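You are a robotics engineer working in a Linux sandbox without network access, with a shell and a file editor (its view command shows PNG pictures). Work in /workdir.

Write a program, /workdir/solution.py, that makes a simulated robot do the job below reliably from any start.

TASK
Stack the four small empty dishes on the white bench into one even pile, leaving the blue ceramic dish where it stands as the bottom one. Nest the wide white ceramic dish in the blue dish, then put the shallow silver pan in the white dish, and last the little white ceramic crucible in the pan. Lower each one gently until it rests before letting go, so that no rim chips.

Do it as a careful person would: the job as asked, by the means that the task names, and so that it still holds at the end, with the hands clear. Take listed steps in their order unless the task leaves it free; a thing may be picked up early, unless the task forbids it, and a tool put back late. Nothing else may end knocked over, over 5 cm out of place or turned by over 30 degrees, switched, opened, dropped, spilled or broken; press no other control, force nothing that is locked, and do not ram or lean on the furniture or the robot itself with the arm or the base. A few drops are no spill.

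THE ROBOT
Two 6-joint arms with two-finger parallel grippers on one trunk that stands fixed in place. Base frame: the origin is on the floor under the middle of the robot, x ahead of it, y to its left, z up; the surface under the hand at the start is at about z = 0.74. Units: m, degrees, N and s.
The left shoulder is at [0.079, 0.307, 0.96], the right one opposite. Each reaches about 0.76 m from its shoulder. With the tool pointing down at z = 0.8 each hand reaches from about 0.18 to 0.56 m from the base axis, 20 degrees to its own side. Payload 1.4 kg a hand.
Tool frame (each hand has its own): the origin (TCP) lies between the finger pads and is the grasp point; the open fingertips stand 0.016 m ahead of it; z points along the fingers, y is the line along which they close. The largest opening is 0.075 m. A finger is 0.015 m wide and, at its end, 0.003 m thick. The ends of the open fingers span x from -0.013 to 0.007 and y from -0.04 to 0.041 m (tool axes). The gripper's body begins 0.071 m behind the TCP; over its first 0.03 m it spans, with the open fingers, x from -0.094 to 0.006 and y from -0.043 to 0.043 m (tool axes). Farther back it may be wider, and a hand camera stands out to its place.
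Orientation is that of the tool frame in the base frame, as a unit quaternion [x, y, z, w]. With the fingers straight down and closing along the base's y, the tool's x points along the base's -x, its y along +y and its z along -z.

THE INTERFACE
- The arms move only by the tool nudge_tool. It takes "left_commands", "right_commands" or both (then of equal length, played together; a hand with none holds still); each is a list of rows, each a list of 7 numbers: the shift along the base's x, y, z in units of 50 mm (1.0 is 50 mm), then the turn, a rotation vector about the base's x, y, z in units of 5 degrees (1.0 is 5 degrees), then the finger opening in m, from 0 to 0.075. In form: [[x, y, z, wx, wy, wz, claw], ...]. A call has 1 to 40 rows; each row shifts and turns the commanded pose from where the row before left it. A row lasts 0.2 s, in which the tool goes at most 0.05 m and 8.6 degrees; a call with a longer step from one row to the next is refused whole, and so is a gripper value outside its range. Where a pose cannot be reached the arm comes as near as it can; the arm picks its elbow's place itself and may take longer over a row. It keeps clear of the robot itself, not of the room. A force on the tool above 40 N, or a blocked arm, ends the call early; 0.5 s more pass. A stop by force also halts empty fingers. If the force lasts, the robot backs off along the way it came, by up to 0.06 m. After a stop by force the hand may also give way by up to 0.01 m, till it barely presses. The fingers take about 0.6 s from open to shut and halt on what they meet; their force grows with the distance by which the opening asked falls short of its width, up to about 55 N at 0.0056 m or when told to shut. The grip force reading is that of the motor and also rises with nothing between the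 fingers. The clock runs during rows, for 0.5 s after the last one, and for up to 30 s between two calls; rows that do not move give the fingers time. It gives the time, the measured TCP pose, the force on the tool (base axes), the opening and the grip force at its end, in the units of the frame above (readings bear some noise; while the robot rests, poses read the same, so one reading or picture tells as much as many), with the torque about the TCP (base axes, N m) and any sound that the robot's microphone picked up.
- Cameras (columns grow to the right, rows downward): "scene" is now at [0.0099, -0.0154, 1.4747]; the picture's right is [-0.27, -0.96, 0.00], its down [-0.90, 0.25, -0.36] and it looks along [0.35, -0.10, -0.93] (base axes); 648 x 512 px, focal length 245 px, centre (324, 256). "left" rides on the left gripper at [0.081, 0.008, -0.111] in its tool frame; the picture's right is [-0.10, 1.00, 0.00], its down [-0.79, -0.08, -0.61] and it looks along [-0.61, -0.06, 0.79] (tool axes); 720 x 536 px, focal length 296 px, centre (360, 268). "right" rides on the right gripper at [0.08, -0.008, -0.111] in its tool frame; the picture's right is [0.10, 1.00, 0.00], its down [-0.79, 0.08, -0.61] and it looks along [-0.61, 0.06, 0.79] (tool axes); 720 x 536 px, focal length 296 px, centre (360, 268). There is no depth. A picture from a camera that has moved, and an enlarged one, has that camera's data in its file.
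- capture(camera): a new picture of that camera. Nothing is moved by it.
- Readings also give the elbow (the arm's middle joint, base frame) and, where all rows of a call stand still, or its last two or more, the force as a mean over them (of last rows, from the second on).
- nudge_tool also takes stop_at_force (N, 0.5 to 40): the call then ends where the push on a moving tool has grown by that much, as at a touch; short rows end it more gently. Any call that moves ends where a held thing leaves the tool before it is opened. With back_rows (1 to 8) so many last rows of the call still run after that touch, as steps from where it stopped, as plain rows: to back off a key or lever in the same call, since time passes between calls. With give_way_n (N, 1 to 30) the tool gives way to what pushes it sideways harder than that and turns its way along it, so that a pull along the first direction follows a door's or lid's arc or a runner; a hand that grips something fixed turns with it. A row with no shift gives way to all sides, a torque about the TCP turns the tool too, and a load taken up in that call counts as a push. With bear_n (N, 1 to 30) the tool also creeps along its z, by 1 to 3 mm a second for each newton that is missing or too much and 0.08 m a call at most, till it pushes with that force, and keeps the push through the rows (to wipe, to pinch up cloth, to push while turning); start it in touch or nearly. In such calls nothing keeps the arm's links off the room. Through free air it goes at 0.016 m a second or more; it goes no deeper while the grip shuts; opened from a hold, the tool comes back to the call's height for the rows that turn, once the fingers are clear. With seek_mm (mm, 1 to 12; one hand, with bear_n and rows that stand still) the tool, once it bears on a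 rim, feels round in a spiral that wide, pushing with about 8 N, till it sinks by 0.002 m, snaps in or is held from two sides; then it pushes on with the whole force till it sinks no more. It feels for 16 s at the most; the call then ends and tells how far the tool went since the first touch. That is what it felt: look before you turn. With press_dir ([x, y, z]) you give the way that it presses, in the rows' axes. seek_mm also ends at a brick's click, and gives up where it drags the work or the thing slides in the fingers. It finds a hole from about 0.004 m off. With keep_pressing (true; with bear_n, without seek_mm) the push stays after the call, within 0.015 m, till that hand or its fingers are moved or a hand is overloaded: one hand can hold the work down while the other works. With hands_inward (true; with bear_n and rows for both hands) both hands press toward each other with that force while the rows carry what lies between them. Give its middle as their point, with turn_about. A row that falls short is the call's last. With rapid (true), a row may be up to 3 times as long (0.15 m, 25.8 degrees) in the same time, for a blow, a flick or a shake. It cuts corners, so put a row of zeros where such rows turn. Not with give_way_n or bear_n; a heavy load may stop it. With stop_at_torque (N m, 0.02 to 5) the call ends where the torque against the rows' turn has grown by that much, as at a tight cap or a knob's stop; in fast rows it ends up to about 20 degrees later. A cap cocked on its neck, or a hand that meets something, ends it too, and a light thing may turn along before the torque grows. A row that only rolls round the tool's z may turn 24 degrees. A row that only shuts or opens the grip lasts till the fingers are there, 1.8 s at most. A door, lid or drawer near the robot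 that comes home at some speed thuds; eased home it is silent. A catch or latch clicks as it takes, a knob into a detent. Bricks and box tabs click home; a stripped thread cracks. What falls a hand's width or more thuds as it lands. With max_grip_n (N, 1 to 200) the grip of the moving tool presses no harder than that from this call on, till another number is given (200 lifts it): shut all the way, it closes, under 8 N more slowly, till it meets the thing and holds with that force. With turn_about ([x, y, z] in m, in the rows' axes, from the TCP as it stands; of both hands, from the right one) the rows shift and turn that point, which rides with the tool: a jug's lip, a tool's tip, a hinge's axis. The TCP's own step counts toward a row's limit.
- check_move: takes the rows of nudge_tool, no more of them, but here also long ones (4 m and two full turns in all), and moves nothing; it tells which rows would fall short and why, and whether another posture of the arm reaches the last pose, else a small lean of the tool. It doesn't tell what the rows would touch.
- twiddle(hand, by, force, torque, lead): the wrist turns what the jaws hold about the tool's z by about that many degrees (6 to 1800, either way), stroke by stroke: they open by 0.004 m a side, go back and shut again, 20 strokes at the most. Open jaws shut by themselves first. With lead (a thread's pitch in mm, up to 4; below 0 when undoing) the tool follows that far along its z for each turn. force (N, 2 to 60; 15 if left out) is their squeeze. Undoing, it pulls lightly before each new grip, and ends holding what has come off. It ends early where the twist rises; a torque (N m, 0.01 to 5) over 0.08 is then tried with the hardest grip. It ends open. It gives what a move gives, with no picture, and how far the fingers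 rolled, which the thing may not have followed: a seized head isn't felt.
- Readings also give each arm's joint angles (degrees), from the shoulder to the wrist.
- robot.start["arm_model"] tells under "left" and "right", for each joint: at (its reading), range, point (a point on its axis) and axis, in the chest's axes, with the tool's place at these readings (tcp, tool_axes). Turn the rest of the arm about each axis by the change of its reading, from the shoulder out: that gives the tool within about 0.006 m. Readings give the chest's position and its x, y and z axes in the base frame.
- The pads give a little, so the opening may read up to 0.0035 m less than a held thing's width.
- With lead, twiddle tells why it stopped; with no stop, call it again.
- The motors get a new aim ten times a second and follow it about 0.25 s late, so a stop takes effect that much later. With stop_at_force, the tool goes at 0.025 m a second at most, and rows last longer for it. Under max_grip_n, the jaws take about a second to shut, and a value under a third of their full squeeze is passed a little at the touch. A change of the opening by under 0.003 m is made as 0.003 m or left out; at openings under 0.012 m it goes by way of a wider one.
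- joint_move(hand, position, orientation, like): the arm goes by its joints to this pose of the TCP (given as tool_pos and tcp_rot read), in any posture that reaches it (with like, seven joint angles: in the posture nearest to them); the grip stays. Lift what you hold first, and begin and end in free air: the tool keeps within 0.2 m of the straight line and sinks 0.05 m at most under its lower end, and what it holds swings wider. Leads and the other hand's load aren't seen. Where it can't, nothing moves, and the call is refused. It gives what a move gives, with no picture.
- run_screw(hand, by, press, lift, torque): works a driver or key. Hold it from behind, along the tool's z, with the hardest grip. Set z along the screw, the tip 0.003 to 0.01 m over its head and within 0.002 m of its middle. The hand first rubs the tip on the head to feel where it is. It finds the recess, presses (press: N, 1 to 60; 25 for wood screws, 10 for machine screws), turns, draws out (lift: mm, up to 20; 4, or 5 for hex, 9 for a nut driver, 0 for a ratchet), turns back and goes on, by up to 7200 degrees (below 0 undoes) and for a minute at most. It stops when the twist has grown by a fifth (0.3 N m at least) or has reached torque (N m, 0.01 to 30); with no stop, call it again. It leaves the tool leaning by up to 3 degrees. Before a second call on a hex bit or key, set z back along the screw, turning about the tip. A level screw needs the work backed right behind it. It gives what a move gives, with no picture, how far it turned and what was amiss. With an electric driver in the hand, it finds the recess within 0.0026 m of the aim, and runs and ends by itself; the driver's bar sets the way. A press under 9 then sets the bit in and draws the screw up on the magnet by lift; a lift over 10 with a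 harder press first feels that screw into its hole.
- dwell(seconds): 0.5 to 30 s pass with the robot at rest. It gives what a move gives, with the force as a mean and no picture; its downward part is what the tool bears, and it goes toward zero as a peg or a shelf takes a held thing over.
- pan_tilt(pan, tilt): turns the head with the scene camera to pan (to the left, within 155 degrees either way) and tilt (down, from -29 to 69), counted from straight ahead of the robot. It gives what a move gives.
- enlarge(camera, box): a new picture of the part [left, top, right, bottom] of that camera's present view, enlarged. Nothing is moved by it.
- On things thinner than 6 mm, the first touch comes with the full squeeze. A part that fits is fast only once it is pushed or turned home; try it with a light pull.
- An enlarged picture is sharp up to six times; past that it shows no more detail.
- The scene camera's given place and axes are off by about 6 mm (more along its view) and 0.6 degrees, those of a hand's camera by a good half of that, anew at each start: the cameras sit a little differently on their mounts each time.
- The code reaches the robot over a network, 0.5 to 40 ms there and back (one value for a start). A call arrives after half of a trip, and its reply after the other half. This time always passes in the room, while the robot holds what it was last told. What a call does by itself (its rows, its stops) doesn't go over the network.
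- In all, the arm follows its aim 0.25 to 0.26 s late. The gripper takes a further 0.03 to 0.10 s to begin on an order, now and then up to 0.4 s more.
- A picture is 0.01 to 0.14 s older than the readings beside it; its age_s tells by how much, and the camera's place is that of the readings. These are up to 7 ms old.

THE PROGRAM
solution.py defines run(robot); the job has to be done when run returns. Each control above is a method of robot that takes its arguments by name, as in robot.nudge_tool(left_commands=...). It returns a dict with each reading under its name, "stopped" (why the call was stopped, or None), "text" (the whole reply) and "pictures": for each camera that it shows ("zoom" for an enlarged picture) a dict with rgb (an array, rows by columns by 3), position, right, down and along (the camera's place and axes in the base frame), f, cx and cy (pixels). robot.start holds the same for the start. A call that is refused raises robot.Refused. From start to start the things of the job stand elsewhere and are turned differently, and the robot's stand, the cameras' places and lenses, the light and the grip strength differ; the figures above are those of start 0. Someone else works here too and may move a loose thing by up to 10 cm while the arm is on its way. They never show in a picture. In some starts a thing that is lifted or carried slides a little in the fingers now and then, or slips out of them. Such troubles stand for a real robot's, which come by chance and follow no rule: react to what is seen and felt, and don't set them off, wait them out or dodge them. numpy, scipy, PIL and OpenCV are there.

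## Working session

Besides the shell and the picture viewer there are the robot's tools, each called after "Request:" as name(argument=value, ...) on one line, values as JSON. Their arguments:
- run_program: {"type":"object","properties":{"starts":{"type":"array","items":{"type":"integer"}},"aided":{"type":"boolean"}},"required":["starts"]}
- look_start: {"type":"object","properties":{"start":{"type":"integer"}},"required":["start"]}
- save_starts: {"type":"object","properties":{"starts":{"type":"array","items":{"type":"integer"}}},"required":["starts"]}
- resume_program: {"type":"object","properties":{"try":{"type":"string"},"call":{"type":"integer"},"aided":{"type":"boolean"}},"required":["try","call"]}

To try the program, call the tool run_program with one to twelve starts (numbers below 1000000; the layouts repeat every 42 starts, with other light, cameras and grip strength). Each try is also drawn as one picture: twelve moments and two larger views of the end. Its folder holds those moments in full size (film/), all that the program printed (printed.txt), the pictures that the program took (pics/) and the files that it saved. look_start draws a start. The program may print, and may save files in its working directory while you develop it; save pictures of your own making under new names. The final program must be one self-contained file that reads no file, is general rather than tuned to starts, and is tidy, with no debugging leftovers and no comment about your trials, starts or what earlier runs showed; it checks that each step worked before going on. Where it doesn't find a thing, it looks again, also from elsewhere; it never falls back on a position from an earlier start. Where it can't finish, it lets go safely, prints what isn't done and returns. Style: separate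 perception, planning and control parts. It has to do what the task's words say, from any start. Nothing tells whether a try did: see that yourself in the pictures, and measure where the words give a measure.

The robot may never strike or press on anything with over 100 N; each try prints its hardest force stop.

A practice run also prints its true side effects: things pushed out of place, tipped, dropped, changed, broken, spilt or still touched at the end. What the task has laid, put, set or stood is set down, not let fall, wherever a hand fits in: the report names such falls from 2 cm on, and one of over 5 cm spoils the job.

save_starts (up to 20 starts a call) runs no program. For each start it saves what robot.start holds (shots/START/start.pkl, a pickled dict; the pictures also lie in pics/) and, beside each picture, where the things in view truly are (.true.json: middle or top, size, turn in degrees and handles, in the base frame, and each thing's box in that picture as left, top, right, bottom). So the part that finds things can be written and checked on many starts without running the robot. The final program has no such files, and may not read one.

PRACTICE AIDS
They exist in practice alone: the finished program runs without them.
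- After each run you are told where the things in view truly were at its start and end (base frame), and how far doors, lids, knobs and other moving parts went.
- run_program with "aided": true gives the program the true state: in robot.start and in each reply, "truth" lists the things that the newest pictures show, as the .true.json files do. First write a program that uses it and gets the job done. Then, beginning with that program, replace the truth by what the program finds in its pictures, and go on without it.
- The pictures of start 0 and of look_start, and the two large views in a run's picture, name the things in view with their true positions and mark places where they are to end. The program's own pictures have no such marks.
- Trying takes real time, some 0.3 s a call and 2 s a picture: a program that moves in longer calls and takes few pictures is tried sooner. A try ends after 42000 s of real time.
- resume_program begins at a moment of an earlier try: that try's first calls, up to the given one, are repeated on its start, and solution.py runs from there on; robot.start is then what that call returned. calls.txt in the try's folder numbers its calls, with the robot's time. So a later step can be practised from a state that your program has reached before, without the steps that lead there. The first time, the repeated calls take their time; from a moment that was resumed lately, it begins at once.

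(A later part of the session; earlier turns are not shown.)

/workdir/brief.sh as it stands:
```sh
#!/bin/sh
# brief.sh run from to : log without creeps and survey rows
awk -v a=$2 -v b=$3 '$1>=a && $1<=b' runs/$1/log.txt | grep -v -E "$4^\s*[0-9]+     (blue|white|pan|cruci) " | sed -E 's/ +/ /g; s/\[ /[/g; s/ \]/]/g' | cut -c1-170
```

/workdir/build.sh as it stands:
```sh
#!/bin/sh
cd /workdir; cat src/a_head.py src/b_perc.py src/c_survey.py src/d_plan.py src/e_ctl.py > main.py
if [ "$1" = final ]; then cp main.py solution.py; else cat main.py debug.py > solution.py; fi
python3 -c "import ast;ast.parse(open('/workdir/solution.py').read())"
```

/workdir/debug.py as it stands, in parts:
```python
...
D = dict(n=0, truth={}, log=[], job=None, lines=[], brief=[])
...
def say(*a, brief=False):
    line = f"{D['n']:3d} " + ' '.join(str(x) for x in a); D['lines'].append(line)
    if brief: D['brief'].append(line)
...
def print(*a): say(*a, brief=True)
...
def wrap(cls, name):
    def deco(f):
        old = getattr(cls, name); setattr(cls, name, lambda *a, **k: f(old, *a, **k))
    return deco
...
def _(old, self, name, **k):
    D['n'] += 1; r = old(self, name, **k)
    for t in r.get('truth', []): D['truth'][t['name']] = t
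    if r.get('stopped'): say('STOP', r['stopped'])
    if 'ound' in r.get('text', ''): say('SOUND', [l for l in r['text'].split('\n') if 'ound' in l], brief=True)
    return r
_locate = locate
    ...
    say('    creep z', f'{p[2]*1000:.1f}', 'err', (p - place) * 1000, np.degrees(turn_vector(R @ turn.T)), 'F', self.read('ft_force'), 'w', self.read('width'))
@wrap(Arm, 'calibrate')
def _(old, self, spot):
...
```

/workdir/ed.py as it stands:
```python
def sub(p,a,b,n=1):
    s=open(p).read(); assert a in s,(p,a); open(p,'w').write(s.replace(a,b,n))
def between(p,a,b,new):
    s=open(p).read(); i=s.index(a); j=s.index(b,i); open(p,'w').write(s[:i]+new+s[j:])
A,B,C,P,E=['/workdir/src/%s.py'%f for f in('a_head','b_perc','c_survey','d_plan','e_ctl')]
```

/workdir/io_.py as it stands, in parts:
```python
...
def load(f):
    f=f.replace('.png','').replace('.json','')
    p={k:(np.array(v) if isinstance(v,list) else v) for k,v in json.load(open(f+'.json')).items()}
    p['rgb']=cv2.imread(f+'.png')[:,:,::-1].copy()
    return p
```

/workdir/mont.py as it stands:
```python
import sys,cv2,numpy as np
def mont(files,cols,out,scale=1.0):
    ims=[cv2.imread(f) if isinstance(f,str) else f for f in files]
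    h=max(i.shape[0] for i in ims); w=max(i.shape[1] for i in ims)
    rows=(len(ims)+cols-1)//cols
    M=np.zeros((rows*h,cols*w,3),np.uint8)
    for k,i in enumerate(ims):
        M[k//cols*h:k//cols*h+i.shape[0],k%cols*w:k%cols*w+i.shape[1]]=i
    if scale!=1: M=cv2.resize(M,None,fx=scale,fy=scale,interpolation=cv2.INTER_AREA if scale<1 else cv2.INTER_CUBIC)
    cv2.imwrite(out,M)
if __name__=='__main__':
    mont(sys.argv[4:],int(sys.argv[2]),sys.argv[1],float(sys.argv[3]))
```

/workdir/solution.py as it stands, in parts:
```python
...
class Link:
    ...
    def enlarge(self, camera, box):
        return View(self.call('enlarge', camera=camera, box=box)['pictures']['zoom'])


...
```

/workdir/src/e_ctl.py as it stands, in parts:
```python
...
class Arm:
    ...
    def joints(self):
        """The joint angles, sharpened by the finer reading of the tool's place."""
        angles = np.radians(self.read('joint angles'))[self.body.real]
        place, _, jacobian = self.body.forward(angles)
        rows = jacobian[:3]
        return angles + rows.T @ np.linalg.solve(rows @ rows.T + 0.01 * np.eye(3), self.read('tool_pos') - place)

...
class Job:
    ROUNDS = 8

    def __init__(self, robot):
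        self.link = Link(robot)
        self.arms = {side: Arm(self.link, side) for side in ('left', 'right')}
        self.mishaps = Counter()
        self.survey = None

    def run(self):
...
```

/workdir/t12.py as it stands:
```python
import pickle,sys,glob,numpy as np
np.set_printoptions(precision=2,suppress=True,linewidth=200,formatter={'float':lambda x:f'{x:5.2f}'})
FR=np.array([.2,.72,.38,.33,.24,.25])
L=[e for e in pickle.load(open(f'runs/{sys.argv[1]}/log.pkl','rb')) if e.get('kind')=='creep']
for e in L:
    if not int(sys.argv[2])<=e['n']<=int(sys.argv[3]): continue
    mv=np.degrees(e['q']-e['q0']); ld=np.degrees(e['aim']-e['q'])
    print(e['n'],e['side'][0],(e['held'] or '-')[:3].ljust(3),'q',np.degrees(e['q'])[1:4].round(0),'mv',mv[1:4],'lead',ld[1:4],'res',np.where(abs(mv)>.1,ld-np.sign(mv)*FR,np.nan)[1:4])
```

```bash
cd /workdir && ./brief.sh 014_start4 20 95 | cut -c1-140; R=runs/014_start4; python3 mont.py v/a.jpg 3 0.6 $(ls $R/f0[6-9]*_pan.jpg | head -6)
```

```text
 20 fit white 0.53 [491.8 -23.9 777.3] moved [0.4 0.2 1.4] tilt [-0.1 -0.1] T[494. -36. 755.] foot 0.74 tilt 0
 21 fingers (0.0, 7) 0.0024 51.3
 22 creep z 806.6 err [0.5 0.8 0.5] [0.1 -0.4 0.] F [0.4, -0.1, -3.8] w 0.0024
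 23 fit white 0.52 [488.6 -24.7 802.6] moved [-3.7 -1.6 -0.6] tilt [0.1 -0.1] T[491. -37. 780.] foot 0.764 tilt 0
 25 fit white 0.65 [585.8 -190.9 837.6] moved [0.5 0.1 -0.2] tilt [0.2 -0.5] T[584. -194. 816.] foot 0.798 tilt 2
 25 fit blue 0.71 [582.3 -216.4 786.9] moved [-8.3 3.8 6.9] tilt [-0.3 1.6] T[580. -218. 760.] foot 0.74 tilt 0
 25 held [-1.5 -55. 19.1] [0.3 -14.8] level [0.6 3.4 0.] rel [3.8 24.1 51.3] true [4. 24. 51.]
 26 creep z 839.8 err [0.5 3.1 -0.6] [0.4 0.1 0.] F [7.8, 1.8, -2.9] w 0.0024
 27 creep z 832.3 err [1.8 0. 3.9] [0.1 -0.6 -0.1] F [0.8, 0.3, 0.1] w 0.0024
 28 creep z 828.6 err [1.1 -0.1 0.2] [-0.1 -0.4 -0.1] F [0.0, 0.7, 0.4] w 0.0024
 29 fit white 0.64 [583. -215. 824.3] moved [-0.1 0.1 -0.3] tilt [-0.1 0.1] T[582. -219. 803.] foot 0.787 tilt 0
 29 follow blue 0.66 moved [-0.6 0.3 0.]
 29 held [-1.6 -54.9 19.4] [0.3 -15.1] level [0.7 3.3 0.] rel [1.7 -0.4 38.3] true [2. -1. 38.]
 30 creep z 815.5 err [3. -0.6 4.] [0.1 -0.5 -0.1] F [-2.0, 0.7, 0.9] w 0.0024
 31 creep z 814.6 err [2.9 1.8 3.1] [-0.1 -0.9 0.1] F [0.2, 0.5, 1.6] w 0.0024
 32 creep z 813.3 err [3. -0.3 1.8] [-0. -0.9 -0.1] F [-4.7, -0.2, 2.8] w 0.0024
 33 fit white 0.65 [584. -215.2 811.] moved [-0.5 -0.2 1.3] tilt [-1.9 0.2] T[584. -219. 790.] foot 0.771 tilt 2
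 33 follow blue 0.63 moved [0.6 -0.1 0.]
 33 held [-1.3 -54.7 18.] [0.2 -14.1] level [0.7 3.2 0.] rel [1.9 -0.5 24.9] true [3. -1. 25.]
 34 creep z 815.6 err [2.4 -0.3 4.2] [-0.1 -0.7 0.] F [-7.6, -2.1, 1.0] w 0.0024
 35 creep z 815.4 err [2.3 -0.4 4.] [-0.1 -0.7 0.1] F [-0.6, 0.4, 3.1] w 0.0024
 36 creep z 814.7 err [2.1 -0.3 3.3] [-0.1 -0.6 0.] F [-4.5, -0.3, 2.3] w 0.0024
 37 fit white 0.65 [584.4 -215.1 811.1] moved [0.2 -0.1 -0.] tilt [-0.9 0.1] T[584. -219. 791.] foot 0.774 tilt 1
 37 follow blue 0.63 moved [-0.4 -0.2 -0.]
 37 held [-1.2 -54.9 18.1] [0.2 -13.8] level [0.6 3.2 0.] rel [2.7 -0.2 24.9] true [3. -1. 26.]
 38 creep z 814.5 err [2.6 -0.1 2.9] [-0.2 -0.8 0.] F [-4.7, 0.7, 2.7] w 0.0024
 39 creep z 814.4 err [2.6 0.1 2.8] [-0.2 -0.8 0.] F [-1.3, 0.6, 2.6] w 0.0024
 40 creep z 813.9 err [2.4 0.2 2.3] [-0.2 -0.7 0.] F [-3.3, -0.8, 3.3] w 0.0024
 41 fit white 0.64 [584. -214.7 810.7] moved [-0.1 0. 0.5] tilt [-1. 0.2] T[584. -219. 791.] foot 0.773 tilt 1
 41 follow blue 0.63 moved [-0.2 0.3 -0.]
 41 held [-1.2 -54.9 17.5] [0.2 -13.4] level [0.6 3.2 0.] rel [2.5 -0.2 24.5] true [3. -1. 26.]
 42 creep z 814.3 err [3. 0.1 2.8] [-0.4 -0.6 0.1] F [-7.3, -1.1, 3.8] w 0.0024
 43 creep z 813.8 err [3.1 0.2 2.3] [-0.2 -0.7 0.1] F [2.8, 2.0, 4.7] w 0.0024
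 44 creep z 812.2 err [3.1 0.3 0.7] [-0.1 -0.8 0.1] F [-0.4, 1.0, 3.8] w 0.0024
 45 fit white 0.66 [584.5 -214.2 809.3] moved [-0. -0.1 0.6] tilt [-1.7 0.1] T[585. -219. 790.] foot 0.772 tilt 2
 45 follow blue 0.63 moved [0.9 0.7 0.]
 45 held [-1.1 -55.1 17.] [0.2 -12.6] level [0.6 3.1 0.] rel [2.2 -0.3 23.1] true [3. -1. 24.]
 46 creep z 813.2 err [2.6 -0.2 5.4] [-0.3 -1.1 0.2] F [-4.2, 0.6, 4.4] w 0.0024
 47 fit white 0.66 [585.3 -214.2 809.6] moved [0.2 -0.2 -0.1] tilt [-1.2 0.3] T[585. -219. 791.] foot 0.773 tilt 1
 47 follow blue 0.63 moved [0.4 0.1 0.]
 47 held [-0.9 -55.2 17.1] [0.2 -12.5] level [0.5 3.1 0.] rel [2.4 -0.3 23.4] true [3. -1. 25.]
 48 creep z 816.5 err [0.1 0. -2.7] [0.2 0.2 -0.1] F [1.8, 1.5, -0.8] w 0.0024
 49 creep z 815.8 err [3.2 -0.5 3.7] [-0.3 -0.6 0.1] F [-2.4, -1.0, 3.8] w 0.0024
 50 creep z 815.5 err [3.1 -0.5 3.4] [-0.3 -0.6 0.1] F [0.2, 2.1, 3.7] w 0.0024
 51 creep z 813.9 err [2.8 -0.7 1.8] [-0.2 -0.6 0.1] F [-5.9, -0.3, 5.0] w 0.0024
 52 fit white 0.65 [584.3 -214. 809.9] moved [-0.2 0.3 0.] tilt [-0.7 0.3] T[585. -219. 791.] foot 0.774 tilt 1
 52 follow blue 0.64 moved [-1.7 -0.1 -0.]
 52 held [-1.2 -55. 17.] [0.2 -12.5] level [0.5 3.1 0.] rel [3.1 -0.1 23.5] true [3. -1. 26.]
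 53 creep z 811.8 err [5.3 -0.6 3.8] [-0.3 -1.3 0.2] F [0.1, 1.1, 5.0] w 0.0026
 54 creep z 810.7 err [6.1 -0.9 4.2] [-0.4 -1.5 0.1] F [1.8, 1.3, 5.2] w 0.0026
 55 creep z 805.1 err [2. 0.9 0.1] [0.3 -0.5 0.2] F [1.1, 1.0, 3.5] w 0.0024
 56 creep z 804.9 err [3.3 0.9 1.4] [0.3 -0.5 0.2] F [2.0, 1.9, 5.5] w 0.0024
 57 creep z 805.8 err [4. 2.3 3.8] [0.3 -1. 0.3] F [2.2, 1.4, 2.3] w 0.0024
 58 fit white 0.64 [581.9 -211.4 800.9] moved [0.2 0.2 -1.1] tilt [0.3 -0.2] T[582. -217. 781.] foot 0.765 tilt 0
 58 follow blue 0.53 moved [0.5 2.4 0.]
 58 held [-1.4 -54.9 18.2] [0. -13.8] level [0.6 3. 0.] rel [0.2 0.2 14.6] true [0. 0. 16.]
 58 RELEASE white dish T[582. -217. 781.] foot 0.765 tilt 0
 60 fingers (0.0074, 5) 0.0068 0.1
 61 creep z 822.7 err [-12.2 1.1 -17.5] [-0. -0.5 0.1] F [4.6, 0.9, -2.5] w 0.0068
 68 fit white 0.58 [583.2 -219.7 791.7] moved [1.7 -1.1 -2.3] tilt [-0.5 -0.2] T[571. -217. 780.] foot 0.763 tilt 1
 68 fit pan 0.12 [574.9 -215.6 783.6] moved [-6.5 3.3 1.1] tilt [-0.6 1.9] T[524. -500. 748.] foot 0.74 tilt 0
 68 SURVEY pile 2
 68 PLAN pan right 0.99 [0. 19.] [0. 12.] 
 70 fit pan 0.70 [523.7 -506.6 756.6] moved [-5.4 -6.3 3.1] tilt [-1. 3.5] T[524. -500. 748.] foot 0.74 tilt 0
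 71 creep z 771.0 err [-14.3 14.2 -15.7] [5.2 6.9 0.7] F [4.1, -4.1, -1.8] w 0.0158
 72 creep z 784.2 err [-2.9 5.6 -2.5] [2.4 3.2 0.6] F [1.5, -0.7, -1.8] w 0.0158
 73 creep z 791.2 err [-0.5 2.6 4.5] [1.5 2.3 0.5] F [4.4, -2.4, -2.7] w 0.0158
 74 fit pan 0.70 [521. -505.2 757.6] moved [-1.4 -3.4 2.1] tilt [-0.2 0.] T[524. -500. 748.] foot 0.74 tilt 0
 75 creep z 773.5 err [-0.4 -0.4 9.] [1. 2.1 0.4] F [0.0, 0.5, 1.3] w 0.0158
 76 creep z 774.3 err [-0.3 -0.2 9.8] [1.3 2. 0.2] F [3.5, -2.1, -2.0] w 0.0158
 77 creep z 775.6 err [-0. 0.1 11.1] [1.4 1.8 0.2] F [4.1, -2.5, -1.2] w 0.0158
 78 fit pan 0.68 [520.7 -505. 757.2] moved [-0.2 0.2 -0.2] tilt [0. -0.] T[524. -500. 748.] foot 0.74 tilt 0
 79 creep z 772.9 err [-0.5 0.3 8.6] [1.5 2. -0.1] F [1.4, -0.3, 1.3] w 0.0158
 80 creep z 775.8 err [0.9 -0.7 11.5] [1.6 1.8 -0.1] F [1.5, 1.0, 0.4] w 0.0158
 81 creep z 776.9 err [3.1 0.2 12.6] [1.4 1.5 0.1] F [2.4, -2.8, -1.4] w 0.0158
 82 fit pan 0.69 [521.8 -503.4 757.3] moved [1.1 1.6 0.1] tilt [-0.1 0.] T[524. -500. 748.] foot 0.74 tilt 0
 83 creep z 776.7 err [1.7 -0.9 12.4] [1.3 1.6 0.1] F [2.2, -2.0, -0.4] w 0.0158
 84 creep z 777.0 err [0.9 -0.8 12.7] [1.4 1.9 0.2] F [2.2, -2.0, -1.6] w 0.0158
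 85 creep z 771.9 err [-1.1 -1.1 7.6] [1.3 2.2 -0.1] F [4.2, -3.3, 1.1] w 0.0158
 86 fit pan 0.67 [521.8 -504.1 756.5] moved [0. -0.7 -0.7] tilt [-0.2 0.1] T[524. -500. 748.] foot 0.74 tilt 0
 87 creep z 773.7 err [1. -0.7 10.3] [0.9 1.8 0.2] F [6.0, -4.8, -2.0] w 0.0158
 88 creep z 774.1 err [-0.8 -1.2 10.7] [1.2 1.9 -0.1] F [5.1, -2.4, -0.7] w 0.0158
 89 creep z 774.0 err [2.3 -0.5 10.6] [1.4 2. 0.2] F [-0.5, 0.3, 2.7] w 0.0158
 90 fit pan 0.67 [521.4 -502.7 756.] moved [-0.3 1.4 -0.4] tilt [0.3 -0.1] T[524. -500. 748.] foot 0.74 tilt 0
 91 creep z 816.1 err [0.5 -0.7 8.7] [0.9 1.8 -0.2] F [3.9, -2.8, -2.0] w 0.0158
 92 Looking again: the fingers do not get round the pan.
```

View /workdir/v/a.jpg

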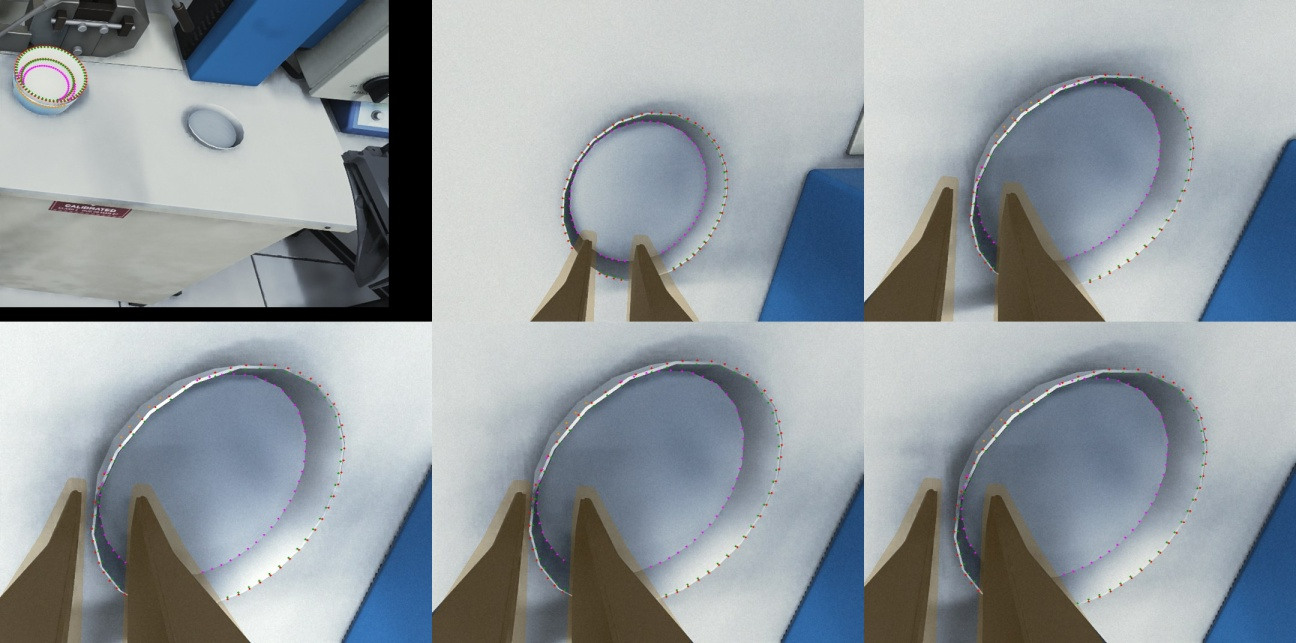

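```bash
cd /workdir && sed -n 59,73p runs/014_start4/calls.txt | cut -c1-260; python3 t12.py 014_start4 25 80 | cut -c1-130
```

```text
59 64.8 s nudge_tool
60 66.2 s nudge_tool
61 68.3 s nudge_tool
62 69.2 s nudge_tool
63 73.8 s nudge_tool
64 74.9 s pan_tilt
65 74.9 s capture
66 75.0 s enlarge
67 75.0 s enlarge
68 75.0 s enlarge
69 82.4 s nudge_tool
70 82.4 s enlarge
71 84.8 s nudge_tool
72 86.1 s nudge_tool
73 87.2 s nudge_tool
26 r whi q [37.00 90.00 35.00] mv [-1.48  3.47 -1.95] lead [-1.00  0.59 -0.23] res [-0.28  0.21  0.10]
27 r whi q [38.00 91.00 33.00] mv [ 0.50  1.29 -2.30] lead [ 0.94  0.57 -0.19] res [ 0.22  0.19  0.14]
28 r whi q [38.00 92.00 32.00] mv [ 0.30  0.40 -0.60] lead [ 0.83  0.25  0.41] res [ 0.11 -0.13  0.74]
30 r whi q [40.00 93.00 30.00] mv [ 1.40  1.01 -2.69] lead [ 1.02  0.84 -0.34] res [ 0.30  0.46 -0.01]
31 r whi q [40.00 93.00 29.00] mv [ 0.03  0.27 -0.53] lead [ 1.10  0.80  0.19] res [  nan  0.42  0.52]
32 r whi q [40.00 93.00 29.00] mv [ 0.00  0.35 -0.46] lead [ 1.20  0.55  1.18] res [  nan  0.17  1.51]
34 r whi q [40.00 91.00 32.00] mv [ 0.73 -2.31  2.92] lead [ 1.48  0.08  0.81] res [ 0.76  0.46  0.48]
35 r whi q [40.00 91.00 32.00] mv [ 0.01  0.05 -0.04] lead [ 1.65  0.84  0.85] res [  nan   nan   nan]
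36 r whi q [40.00 91.00 31.00] mv [ 0.00  0.14 -0.17] lead [ 1.84  0.77  1.02] res [  nan  0.39  1.35]
38 r whi q [40.00 91.00 32.00] mv [ 0.08 -0.09  0.11] lead [ 1.90  0.86  1.24] res [  nan   nan  0.91]
39 r whi q [40.00 91.00 32.00] mv [ 0.01 -0.00 -0.01] lead [ 2.01  0.87  1.47] res [  nan   nan   nan]
40 r whi q [41.00 91.00 31.00] mv [ 0.05  0.01 -0.01] lead [ 2.08  0.85  1.71] res [  nan   nan   nan]
42 r whi q [41.00 90.00 33.00] mv [ 0.47 -1.14  1.28] lead [ 1.94  0.66  1.30] res [ 1.22  1.04  0.97]
43 r whi q [41.00 90.00 32.00] mv [-0.04  0.27 -0.43] lead [ 1.99  1.39  1.05] res [  nan  1.01  1.38]
44 r whi q [41.00 91.00 32.00] mv [ 0.04  0.35 -0.56] lead [ 1.94  1.20  2.33] res [  nan  0.82  2.66]
46 r whi q [42.00 89.00 33.00] mv [ 0.51 -1.35  1.56] lead [ 2.64  0.28  2.43] res [ 1.92  0.66  2.10]
48 r whi q [41.00 89.00 34.00] mv [-0.29 -0.38  0.72] lead [ 0.17  0.50  2.18] res [ 0.89  0.88  1.85]
49 r whi q [42.00 88.00 35.00] mv [ 0.39 -0.63  0.77] lead [ 2.05  1.13  1.77] res [ 1.33  1.51  1.44]
50 r whi q [42.00 88.00 35.00] mv [-0.00  0.05 -0.04] lead [ 2.10  1.71  1.81] res [  nan   nan   nan]
51 r whi q [42.00 89.00 34.00] mv [ 0.07  0.29 -0.40] lead [ 2.08  1.67  2.21] res [  nan  1.29  2.54]
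53 r whi q [42.00 89.00 33.00] mv [ 0.00  0.72 -1.29] lead [ 2.16  1.95  1.83] res [  nan  1.57  2.16]
54 r whi q [42.00 90.00 32.00] mv [-0.03  0.48 -0.90] lead [ 2.34  1.58  3.06] res [  nan  1.20  3.39]
55 r whi q [42.00 90.00 32.00] mv [ 0.40  0.23  0.29] lead [ 2.09  1.46  2.51] res [ 1.37  1.08  2.18]
56 r whi q [42.00 90.00 32.00] mv [ 0.02  0.06 -0.10] lead [ 2.07  1.90  2.17] res [  nan   nan  2.50]
57 r whi q [42.00 91.00 32.00] mv [-0.42  0.64 -0.66] lead [ 0.93  1.77  2.82] res [ 1.65  1.39  3.15]
61 r -   q [36.00 97.00 31.00] mv [-5.75  5.93 -0.59] lead [ 1.49 -5.20  7.48] res [ 2.21 -5.58  7.81]
71 r -   q [45.00 94.00 32.00] mv [ 2.20 11.78 -11.61] lead [-3.54  6.33 -7.98] res [-4.26  5.95 -7.65]
72 r -   q [42.00 95.00 28.00] mv [-2.24  1.12 -3.56] lead [-3.36  6.24 -8.20] res [-2.64  5.86 -7.87]
73 r -   q [41.00 95.00 28.00] mv [-1.02  0.09 -0.24] lead [-3.30  6.15 -7.96] res [-2.58   nan -7.63]
75 r -   q [45.00 93.00 25.00] mv [ 3.50 -1.64 -2.35] lead [-1.67  6.36 -8.48] res [-2.39  6.74 -8.15]
76 r -   q [45.00 93.00 25.00] mv [-0.13  0.12 -0.05] lead [-3.11  6.23 -8.43] res [-2.39  5.85   nan]
77 r -   q [44.00 94.00 25.00] mv [-0.28  0.23 -0.18] lead [-2.86  5.99 -8.25] res [-2.14  5.61 -7.92]
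79 r -   q [45.00 94.00 25.00] mv [ 0.34  0.09 -0.19] lead [-1.71  6.01 -8.15] res [-2.43   nan -7.82]
80 r -   q [45.00 93.00 26.00] mv [-0.09 -0.60  0.60] lead [-3.13  6.61 -8.74] res [  nan  6.99 -9.07]
```

```bash
cd /workdir && cat > e2.py <<'EOF'
from ed import *
sub('debug.py',"    if r.get('stopped'): say('STOP', r['stopped'])\n","""    if r.get('stopped'): say('STOP', r['stopped'])
    D['log'].append(dict(kind='call', n=D['n'], name=name, args=k, text=r.get('text', '')[:1500] if name != 'enlarge' else ''))
""")
sub('debug.py',"@wrap(Arm, 'calibrate')","""@wrap(Arm, 'travel')
def _(old, self, *a, **k):
    old(self, *a, **k); say('    travel lead', np.degrees(self.aim - self.joints()), 'q', np.degrees(self.joints()).round().astype(int), 'off', np.degrees(self.offset))
@wrap(Arm, 'calibrate')""")
sub(E,"ROUNDS = 8","ROUNDS = 2")
EOF
python3 e2.py && ./build.sh; sed -i 's/ROUNDS = 2/ROUNDS = 8/' src/e_ctl.py
```

```text
(no output)
```

Request:
run_program(starts=[4], aided=true)

```text
start 4: the program ran to its end; ended at 91 s after 80 calls; force stops 0; side effects: none; picture: runs/015_start4/film.png
truly, at the start (base frame, m): etching dish middle [0.494, -0.036, 0.755], turned -64.0 degrees; rinsing dish middle [0.58, -0.218, 0.76], turned -174.0 degrees; weighing pan middle [0.524, -0.5, 0.748], turned -172.0 degrees; crucible middle [0.435, 0.142, 0.76], turned 148.0 degrees; upper grip lever middle [0.642, -0.378, 0.922], turned to 0.0 degrees (shut 0.0, open 55.0); upper right grip jaw middle [0.688, -0.295, 0.995], slid to 0.0 (shut 0.0, open 0.003); upper left grip jaw middle [0.688, -0.264, 0.995], slid to 0.0 (shut 0.0, open 0.003); lower grip lever middle [0.642, -0.181, 0.872], turned to 0.0 degrees (shut 0.0, open 55.0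); lower right grip jaw middle [0.688, -0.295, 0.859], slid to 0.0 (shut 0.0, open 0.003); lower left grip jaw middle [0.688, -0.264, 0.859], slid to 0.0 (shut 0.0, open 0.003); sanding disc middle [0.685, 0.495, 0.965], turned to 0.0 degrees (shut 0.0, open 360.0); test speed dial middle [0.558, -0.706, 0.852], turned to 120.0 degrees (shut 0.0, open 240.0); belt tension lever middle [0.742, 0.305, 0.944], turned to -0.0 degrees (shut 0.0, open 40.0); crosshead middle [0.692, -0.285, 1.219], slid to -0.0 (shut 0.0, open 0.28)
truly, at the end (base frame, m): etching dish middle [0.58, -0.219, 0.781], turned -65.0 degrees; rinsing dish middle [0.58, -0.219, 0.76], turned -173.0 degrees; weighing pan middle [0.522, -0.498, 0.748], turned -173.0 degrees; crucible middle [0.435, 0.142, 0.76], turned 148.0 degrees; crosshead down button middle [0.562, -0.693, 0.998], slid to -0.0 (shut 0.0, open 0.004); crosshead up button middle [0.562, -0.693, 1.04], slid to -0.0 (shut 0.0, open 0.004); tensile test button middle [0.562, -0.693, 0.945], slid to -0.0 (shut 0.0, open 0.004); upper grip lever middle [0.642, -0.378, 0.922], turned to 0.0 degrees (shut 0.0, open 55.0)
truly, parts that move: upper grip lever turns from 0 (shut) to 55 (open) degrees: 0 at the start, 0 to 0 on the way, 0 at the end; upper right grip jaw slides from 0 (shut) to 3 (open) mm: 0 at the start, 0 to 0 on the way, 0 at the end; upper left grip jaw slides from 0 (shut) to 3 (open) mm: 0 at the start, 0 to 0 on the way, 0 at the end; lower grip lever turns from 0 (shut) to 55 (open) degrees: 0 at the start, 0 to 0 on the way, 0 at the end; lower right grip jaw slides from 0 (shut) to 3 (open) mm: 0 at the start, 0 to 0 on the way, 0 at the end; lower left grip jaw slides from 0 (shut) to 3 (open) mm: 0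 at the start, 0 to 0 on the way, 0 at the end; sanding disc turns from 0 (shut) to 360 (open) degrees: 0 at the start, 0 to 0 on the way, 0 at the end; test speed dial turns from 0 (shut) to 240 (open) degrees: 120 at the start, 120 to 120 on the way, 120 at the end
 74 Looking again: the fingers do not get round the pan.
 80 Not done, not in the pile: pan, crucible.
 80 END off [ 0  0 16] [ -58 -279  -25] [-145  361    0]
```

```bash
cd /workdir && ./brief.sh 015_start4 8 56 'fit|follow|' | cut -c1-150 | grep -v -E "^ ?(1[5-9]|2[0-4]) "; python3 - <<'EOF'
import pickle,re
L=pickle.load(open('/workdir/runs/015_start4/log.pkl','rb'))
seen=set()
for e in L:
    if e['kind']=='call':
        for l in e['text'].split('\n'):
            k=re.sub(r'[-\d.]+','#',l)
            if k not in seen: seen.add(k); print(e['n'],l[:250])
EOF
```

```text
 8 travel lead [0.1 0.7 0.2 -0.3 0.1 0.2] q [-4 18 116 30 90 -1] off [0. 0. 0. 0. 0. 0.]
 9 fingers (0.06,) 0.0601 0.1
 11 fingers (0.02,) 0.02 0.1
 12 calibrate right [476. -320. 740.] True [-0.1 -3.3 -5.1]
 13 travel lead [-0.1 1. -1. 0.7 -0.3 -0.3] q [42 43 78 47 100 -49] off [0. 0. 0. 0. 0. 0.]
 25 held [-0.5 -54.7 20.] [0.3 -14.8] level [0.6 3.4 0.] rel [4.1 24.5 50.8] true [4. 25. 51.]
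 26 creep z 841.4 err [-0.4 2. -0.7] [0.3 0.3 0.] F [6.2, 3.0, -3.0] w 0.0026
 27 creep z 833.5 err [3.1 0.5 3.4] [-0.1 -0.3 0.1] F [-2.3, -0.1, 0.9] w 0.0024
 28 creep z 831.7 err [1.4 -0.7 1.6] [-0.2 -0.5 0.1] F [5.1, 1.2, -2.6] w 0.0024
 29 creep z 830.4 err [0.1 -1.3 0.3] [-0.2 0.1 0.2] F [-9.4, -2.2, -1.1] w 0.0024
 30 held [-0.3 -54.4 20.3] [0. -15.2] level [0.5 3.3 0.] rel [2.1 -0.9 37.9] true [0. -1. 39.]
 31 creep z 830.0 err [0.9 -0.7 -0.1] [-0.1 0. -0.1] F [5.3, 2.7, -2.5] w 0.0024
 32 held [-0.5 -54.7 20.1] [0.2 -15.1] level [0.7 3.2 0.] rel [-1.1 -1.5 38.] true [-1. -1. 37.]
 33 creep z 814.1 err [0.4 0.4 1.] [0. -0.2 0.1] F [0.5, 0.3, 1.0] w 0.0024
 34 held [-0.3 -54.7 20.1] [0.1 -15.] level [0.7 3.2 0.] rel [1.5 -1.1 22.2] true [1. -1. 23.]
 35 creep z 810.3 err [0.3 -0.4 1.1] [0.1 -0.2 0.2] F [-0.5, -0.6, 0.8] w 0.0024
 36 creep z 810.0 err [1.3 -0.1 2.3] [-0.1 -0.4 0.2] F [-1.5, -0.6, 0.4] w 0.0024
 37 creep z 807.9 err [0.8 -0. 1.7] [-0. -0.1 0.3] F [-5.9, -1.8, -0.3] w 0.0024
 38 creep z 806.9 err [1.8 0.1 2.2] [-0.1 -0.4 0.3] F [1.4, 1.0, 1.3] w 0.0024
 39 creep z 806.6 err [3. 0.3 3.4] [-0.3 -0.5 0.1] F [2.9, 1.2, 3.0] w 0.0024
 40 held [-0.5 -54.6 20.] [0.2 -14.9] level [0.8 3.2 0.] rel [0.3 0.1 14.9] true [0. 0. 16.]
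 40 RELEASE white dish T[581. -219. 781.] foot 0.764 tilt 1
 42 fingers (0.0074, 5) 0.007 0.0
 43 creep z 836.5 err [-2.7 -1.4 -3.7] [-0.2 0.8 0.1] F [7.4, 2.9, -2.0] w 0.007
 44 travel lead [0.1 -0.3 -1.4 0.9 0.1 0.1] q [18 32 92 39 97 -73] off [-0. 0.1 0.1 0.2 -0.1 -0.]
 45 travel lead [-0.3 0.7 -0.7 0.1 -0.4 0.4] q [-39 -8 108 80 90 -40] off [-0. 0.1 0.1 0.2 -0.1 -0.]
 50 SURVEY pile 2
 50 PLAN pan right 0.99 [0. 19.] [0. 12.] 
 51 travel lead [0.1 1.2 -1.4 0.6 0.3 0.3] q [-33 39 89 35 79 58] off [-0. 0.1 0.1 0.2 -0.1 -0.]
 53 creep z 785.7 err [-2.2 1.4 -1.7] [0.7 0.4 0.1] F [0.9, 0.2, 2.5] w 0.0161
 54 creep z 785.0 err [-1.7 3. -2.4] [0.6 0.3 0.3] F [0.2, -0.2, -1.9] w 0.0161
 55 creep z 787.2 err [-1.5 -1.2 -0.2] [-0.1 0.1 0.] F [0.9, 0.0, -1.3] w 0.0161
1 t: 1.6
1 left_tool_pos: [0.202, 0.4543, 0.9987]
1 left_tcp_rot: [-0.001, 1.0, 0.006, -0.003]
1 left_ft_force: [2.9, 1.6, 1.7]
1 left_ft_torque: [0.07, 0.04, 0.08]
1 left_width: 0.075
1 left_grip_force: 0.0
1 left_joint angles: [-39.2, -6.8, 0.0, 106.8, 79.8, 90.7, -39.1]
1 left_elbow: [0.0512, 0.293, 1.2221]
1 right_tool_pos: [0.3322, -0.3558, 0.9723]
1 right_tcp_rot: [-0.006, 1.0, -0.004, 0.002]
1 right_ft_force: [0.9, -0.3, -0.6]
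1 right_ft_torque: [-0.03, 0.06, 0.01]
1 right_width: 0.075
1 right_grip_force: 0.0
1 right_joint angles: [-9.7, 10.4, 0.0, 95.0, 74.3, 90.4, -10.4]
1 right_elbow: [0.1271, -0.3113, 1.2201]
1 left joints allow a turn about the tool's z of: [80.0, -170.0]
1 chest position: [-0.0001, 0.0002, 0.9601]
1 chest axes: [[1.0, 0.0, 0.0], [0.0, 1.0, 0.0], [0.0, 0.0, 1.0]]
1 head pan, tilt: [-15.8, 52.4]
2 right joints allow a turn about the tool's z of: [170.0, -80.0]
4 taken
5 
9 left_mean force: [1.76, 1.06, 1.16]
9 right_mean force: [-1.3, -0.58, 1.48]
```

```bash
cd /workdir && ./brief.sh 015_start4 56 74 | cut -c1-150; python3 t12.py 015_start4 53 74 | cut -c1-130
```

```text
 56 fit pan 0.67 [521. -505.2 758.] moved [-1.4 -3.1 1.8] tilt [-0.1 -0.1] T[524. -500. 748.] foot 0.74 tilt 0
 57 creep z 769.2 err [0.3 -0.6 4.2] [-0.3 -0.2 0.2] F [-4.3, 1.7, 3.6] w 0.0161
 58 creep z 768.9 err [1.9 -0.7 3.9] [-0.2 -0.3 -0.1] F [-5.8, 2.3, 3.3] w 0.0161
 59 creep z 768.3 err [1. -2.4 3.3] [-0. -0.5 -0.2] F [-0.8, 0.8, 6.2] w 0.0161
 60 fit pan 0.62 [526.6 -507.2 755.9] moved [5.6 -1.9 -2.] tilt [0.2 -0.1] T[530. -503. 748.] foot 0.74 tilt 0
 61 creep z 767.9 err [0.7 0.3 4.7] [0.2 -0.5 0.] F [-5.7, 2.1, 5.7] w 0.0161
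 62 creep z 767.5 err [1.3 0.4 4.3] [0.3 -0.5 0.2] F [-8.9, 3.1, 7.3] w 0.0161
 63 creep z 760.0 err [0.7 0.2 -3.2] [0.2 -0.1 0.] F [-1.4, -0.1, 4.9] w 0.0161
 64 fit pan 0.62 [528.1 -504.7 756.1] moved [1.5 2.5 0.] tilt [0. 0.] T[531. -502. 748.] foot 0.74 tilt 0
 65 creep z 761.1 err [-0.6 -1.4 -2.1] [-0.3 -0.2 -0.1] F [-1.9, -0.7, 0.6] w 0.0161
 66 creep z 761.4 err [-0.2 -1.3 -1.8] [-0.5 -0.1 -0.] F [-1.1, -0.6, -0.2] w 0.0161
 67 creep z 761.3 err [-2.3 0.2 -1.9] [-0.1 0.6 -0.] F [0.2, -1.8, -0.9] w 0.0161
 68 fit pan 0.63 [526.5 -503.4 757.6] moved [-1.6 1.3 1.4] tilt [-0.2 -0.1] T[528. -501. 748.] foot 0.74 tilt 0
 69 creep z 761.4 err [-0.9 -0.7 -3.1] [-0.2 0.6 0.1] F [3.1, -3.9, -0.9] w 0.0161
 70 creep z 761.5 err [-1.4 0.3 -3.] [-0.1 0.6 0.3] F [4.3, -3.7, -1.5] w 0.0161
 71 creep z 761.6 err [-2.2 -0.4 -2.9] [-0.3 0.3 0.2] F [3.6, -2.7, -1.8] w 0.0161
 72 fit pan 0.62 [524.6 -504.1 757.5] moved [-1.9 -0.7 0.2] tilt [-0. -0.] T[527. -500. 748.] foot 0.74 tilt 0
 73 creep z 790.5 err [-2.2 4.1 -4.3] [0.9 0.9 0.2] F [4.5, -3.0, -2.7] w 0.0161
 74 travel lead [-0.2 -0.5 -0.9 0.2 0. -0.2] q [-34 36 96 30 82 57] off [0.4 0.3 -0.1 0.7 -0.1 0.3]
 74 Looking again: the fingers do not get round the pan.
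53 r -   q [41.00 99.00 23.00] mv [ 1.70  9.28 -12.71] lead [ 0.58  0.53 -0.61] res [-0.14  0.15 -0.28]
54 r -   q [40.00 99.00 22.00] mv [-0.13  0.48 -0.61] lead [-0.84  0.06 -0.25] res [-0.12 -0.32  0.08]
55 r -   q [40.00 99.00 22.00] mv [-0.20 -0.26  0.03] lead [-0.70 -0.40 -0.28] res [ 0.02 -0.02   nan]
57 r -   q [44.00 97.00 20.00] mv [ 3.61 -1.52 -2.62] lead [ 1.39 -0.48 -0.40] res [ 0.67 -0.10 -0.07]
58 r -   q [44.00 97.00 20.00] mv [ 0.32 -0.51  0.29] lead [ 1.41 -0.05 -0.68] res [ 0.69  0.33 -1.01]
59 r -   q [44.00 97.00 20.00] mv [ 0.08  0.12 -0.28] lead [ 1.52  0.71 -0.45] res [  nan  0.33 -0.12]
61 r -   q [45.00 95.00 20.00] mv [ 0.94 -1.67  0.91] lead [ 2.06 -0.31  0.09] res [ 1.34  0.07 -0.24]
62 r -   q [45.00 95.00 21.00] mv [ 0.25 -0.44  0.39] lead [ 2.17 -0.02 -0.30] res [ 1.45  0.36 -0.63]
63 r -   q [46.00 95.00 20.00] mv [ 0.99  0.10 -0.90] lead [ 1.40  0.68 -0.00] res [ 0.68  0.30  0.33]
65 r -   q [46.00 95.00 20.00] mv [-0.44  0.51 -0.38] lead [ 0.09  0.26  1.15] res [ 0.81 -0.12  1.48]
66 r -   q [46.00 95.00 20.00] mv [-0.04 -0.08  0.10] lead [ 0.06 -0.56  1.45] res [  nan   nan   nan]
67 r -   q [46.00 95.00 21.00] mv [-0.02 -0.13  0.88] lead [ 0.04 -0.58  0.91] res [  nan -0.20  0.58]
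69 r -   q [46.00 96.00 20.00] mv [-0.18  0.39 -0.41] lead [-0.42  0.55  0.16] res [ 0.30  0.17  0.49]
70 r -   q [46.00 96.00 20.00] mv [-0.11  0.17 -0.02] lead [-0.56  0.55  0.04] res [ 0.16  0.17   nan]
71 r -   q [45.00 96.00 19.00] mv [-0.26  0.62 -0.69] lead [-0.48  0.01  0.62] res [ 0.24 -0.37  0.95]
73 r -   q [40.00 98.00 24.00] mv [-5.33  1.61  5.01] lead [-0.95  0.27  0.35] res [-0.23 -0.11  0.02]
```

```bash
cd /workdir && R=runs/015_start4; ls $R/pics | sed -n 1,6p; python3 mont.py v/a.jpg 2 0.8 $R/f056_pan.jpg $R/f060_pan.jpg $R/f064_pan.jpg $R/f072_pan.jpg
```

```text
000_left.json
000_left.png
000_right.json
000_right.png
000_scene.json
000_scene.png
```

View /workdir/v/a.jpg

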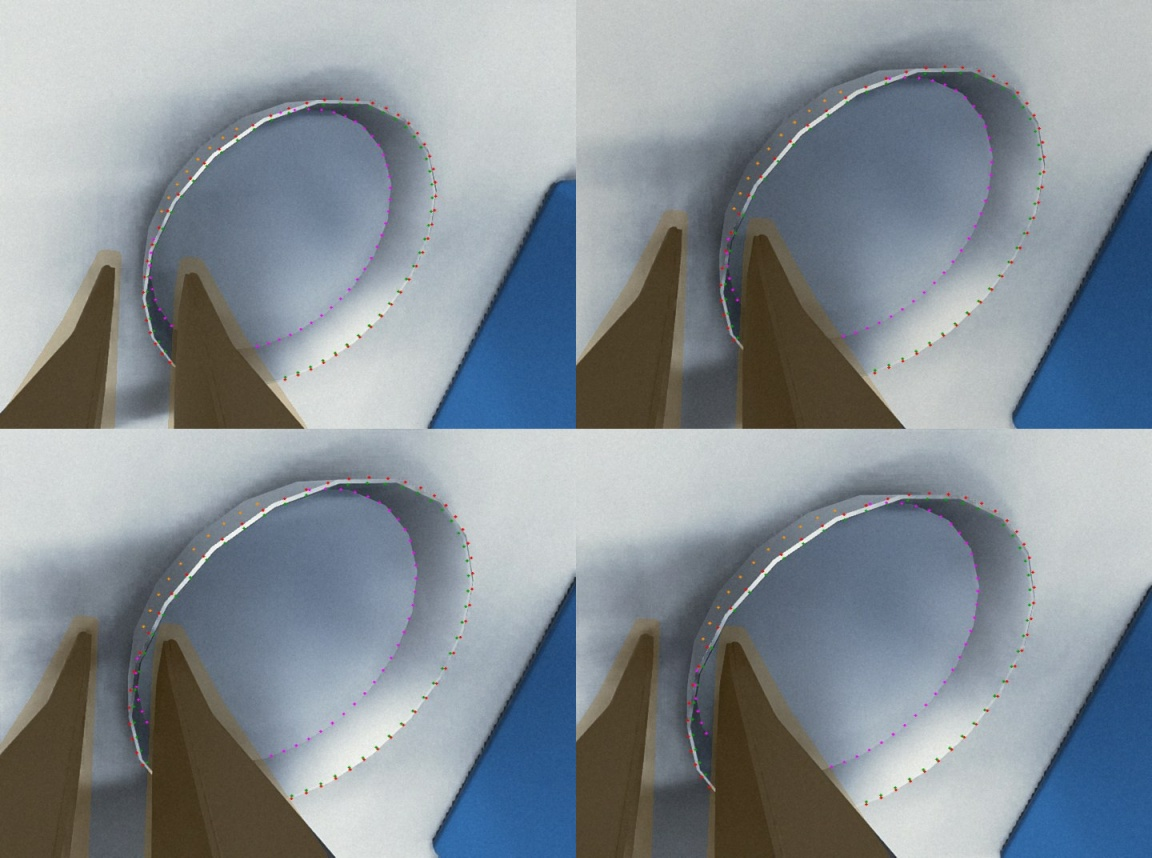

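```bash
cd /workdir && R=runs/015_start4; ls $R/film; sed -n 55,74p $R/calls.txt | tr '\n' ';'; ls $R/pics | tail -22 | tr '\n' ' '
```

```text
00_0s.png
01_11s.png
02_18s.png
03_32s.png
04_37s.png
05_49s.png
06_57s.png
07_66s.png
08_71s.png
09_85s.png
10_90s.png
11_91s.png
55 69.4 s nudge_tool;56 69.4 s enlarge;57 71.2 s nudge_tool;58 72.1 s nudge_tool;59 73.0 s nudge_tool;60 73.0 s enlarge;61 74.3 s nudge_tool;62 75.2 s nudge_tool;63 76.1 s nudge_tool;64 76.2 s enlarge;65 77.3 s nudge_tool;66 78.2 s nudge_tool;67 79.1 s nudge_tool;68 79.2 s enlarge;69 80.2 s nudge_tool;70 81.1 s nudge_tool;71 82.0 s nudge_tool;72 82.0 s enlarge;73 84.5 s nudge_tool;74 85.5 s nudge_tool;058_zoom.json 058_zoom.png 061_zoom.json 061_zoom.png 065_zoom.json 065_zoom.png 070_zoom.json 070_zoom.png 074_zoom.json 074_zoom.png 079_zoom.json 079_zoom.png 083_zoom.json 083_zoom.png 090_scene.json 090_scene.png 091_zoom.json 091_zoom.png 092_zoom.json 092_zoom.png 093_zoom.json 093_zoom.png 
```

```bash
cd /workdir && R=runs/015_start4; python3 - <<'EOF'
import cv2,numpy as np
a=cv2.imread('/workdir/runs/015_start4/film/08_71s.png'); print(a.shape)
b=cv2.imread('/workdir/runs/015_start4/pics/070_zoom.png')
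b=np.clip((b/255.)**0.5*255,0,255).astype(np.uint8)
from mont import mont
mont([a,b],2,'/workdir/v/a.jpg')
EOF
```

```text
(400, 640, 3)
```

View /workdir/v/a.jpg

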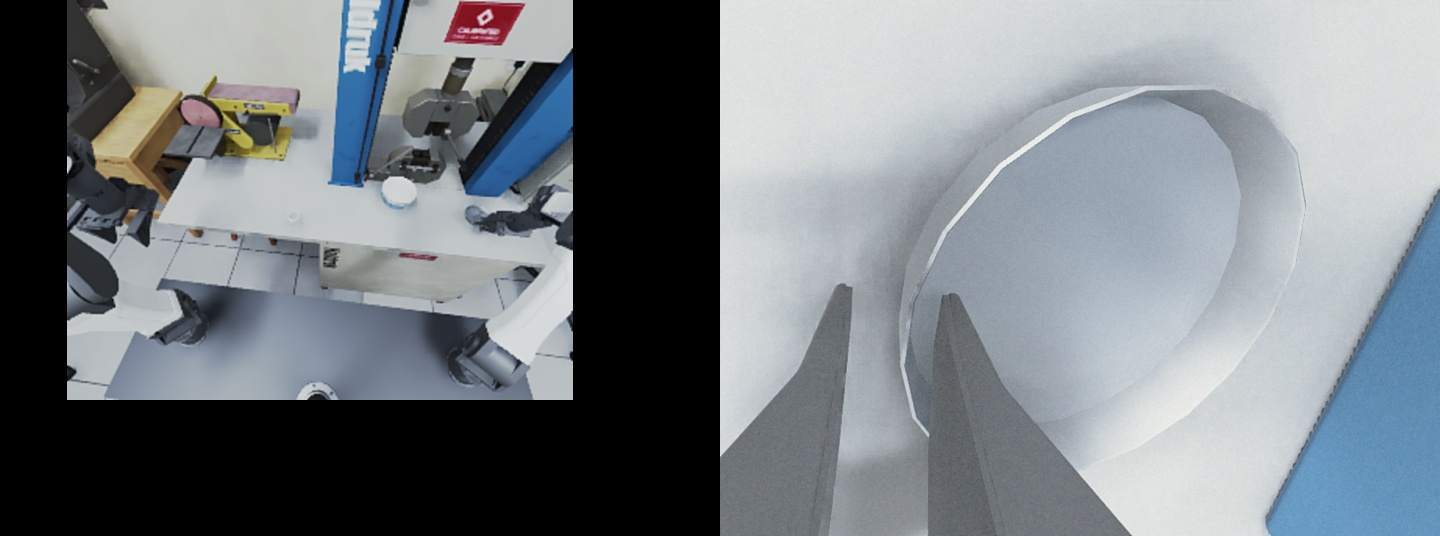

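```bash
cd /workdir && python3 - <<'EOF'
import pickle,numpy as np
L=pickle.load(open('/workdir/runs/015_start4/log.pkl','rb'))
rows=[e for e in L if e['kind']=='call' and e['n']==57][0]['args']['right_commands']
box=[e for e in L if e['kind']=='call' and e['n']==60][0]['args']['box']
print(np.round(rows,3))
open('/workdir/solution.py','w').write(f'''
import numpy as np
def run(robot):
    rows={rows}
    rows=[rows[0]]+[[v/2 for v in r[:6]]+[r[6]] for r in rows[1:]+rows[-1:]*2 for _ in (0,1)]
    for k,r in enumerate(rows):
        a=robot.nudge_tool(right_commands=[r])
        b=robot.enlarge(camera='right',box={box})
        t=[t for t in b['truth'] if t['name']=='weighing pan'][0]
        print(k,a['right_tool_pos'],a['right_ft_force'],t['centre'],t['tilt'])
''')
EOF
```

```text
[[-0.05   0.097 -0.216  0.191  0.238 -0.014  0.016]
 [ 0.042 -0.013 -0.111  0.002 -0.006 -0.     0.016]
 [ 0.041 -0.012 -0.112  0.002 -0.006 -0.     0.016]
 [ 0.039 -0.011 -0.113  0.002 -0.006 -0.     0.016]
 [ 0.038 -0.01  -0.114  0.002 -0.006 -0.     0.016]]
```

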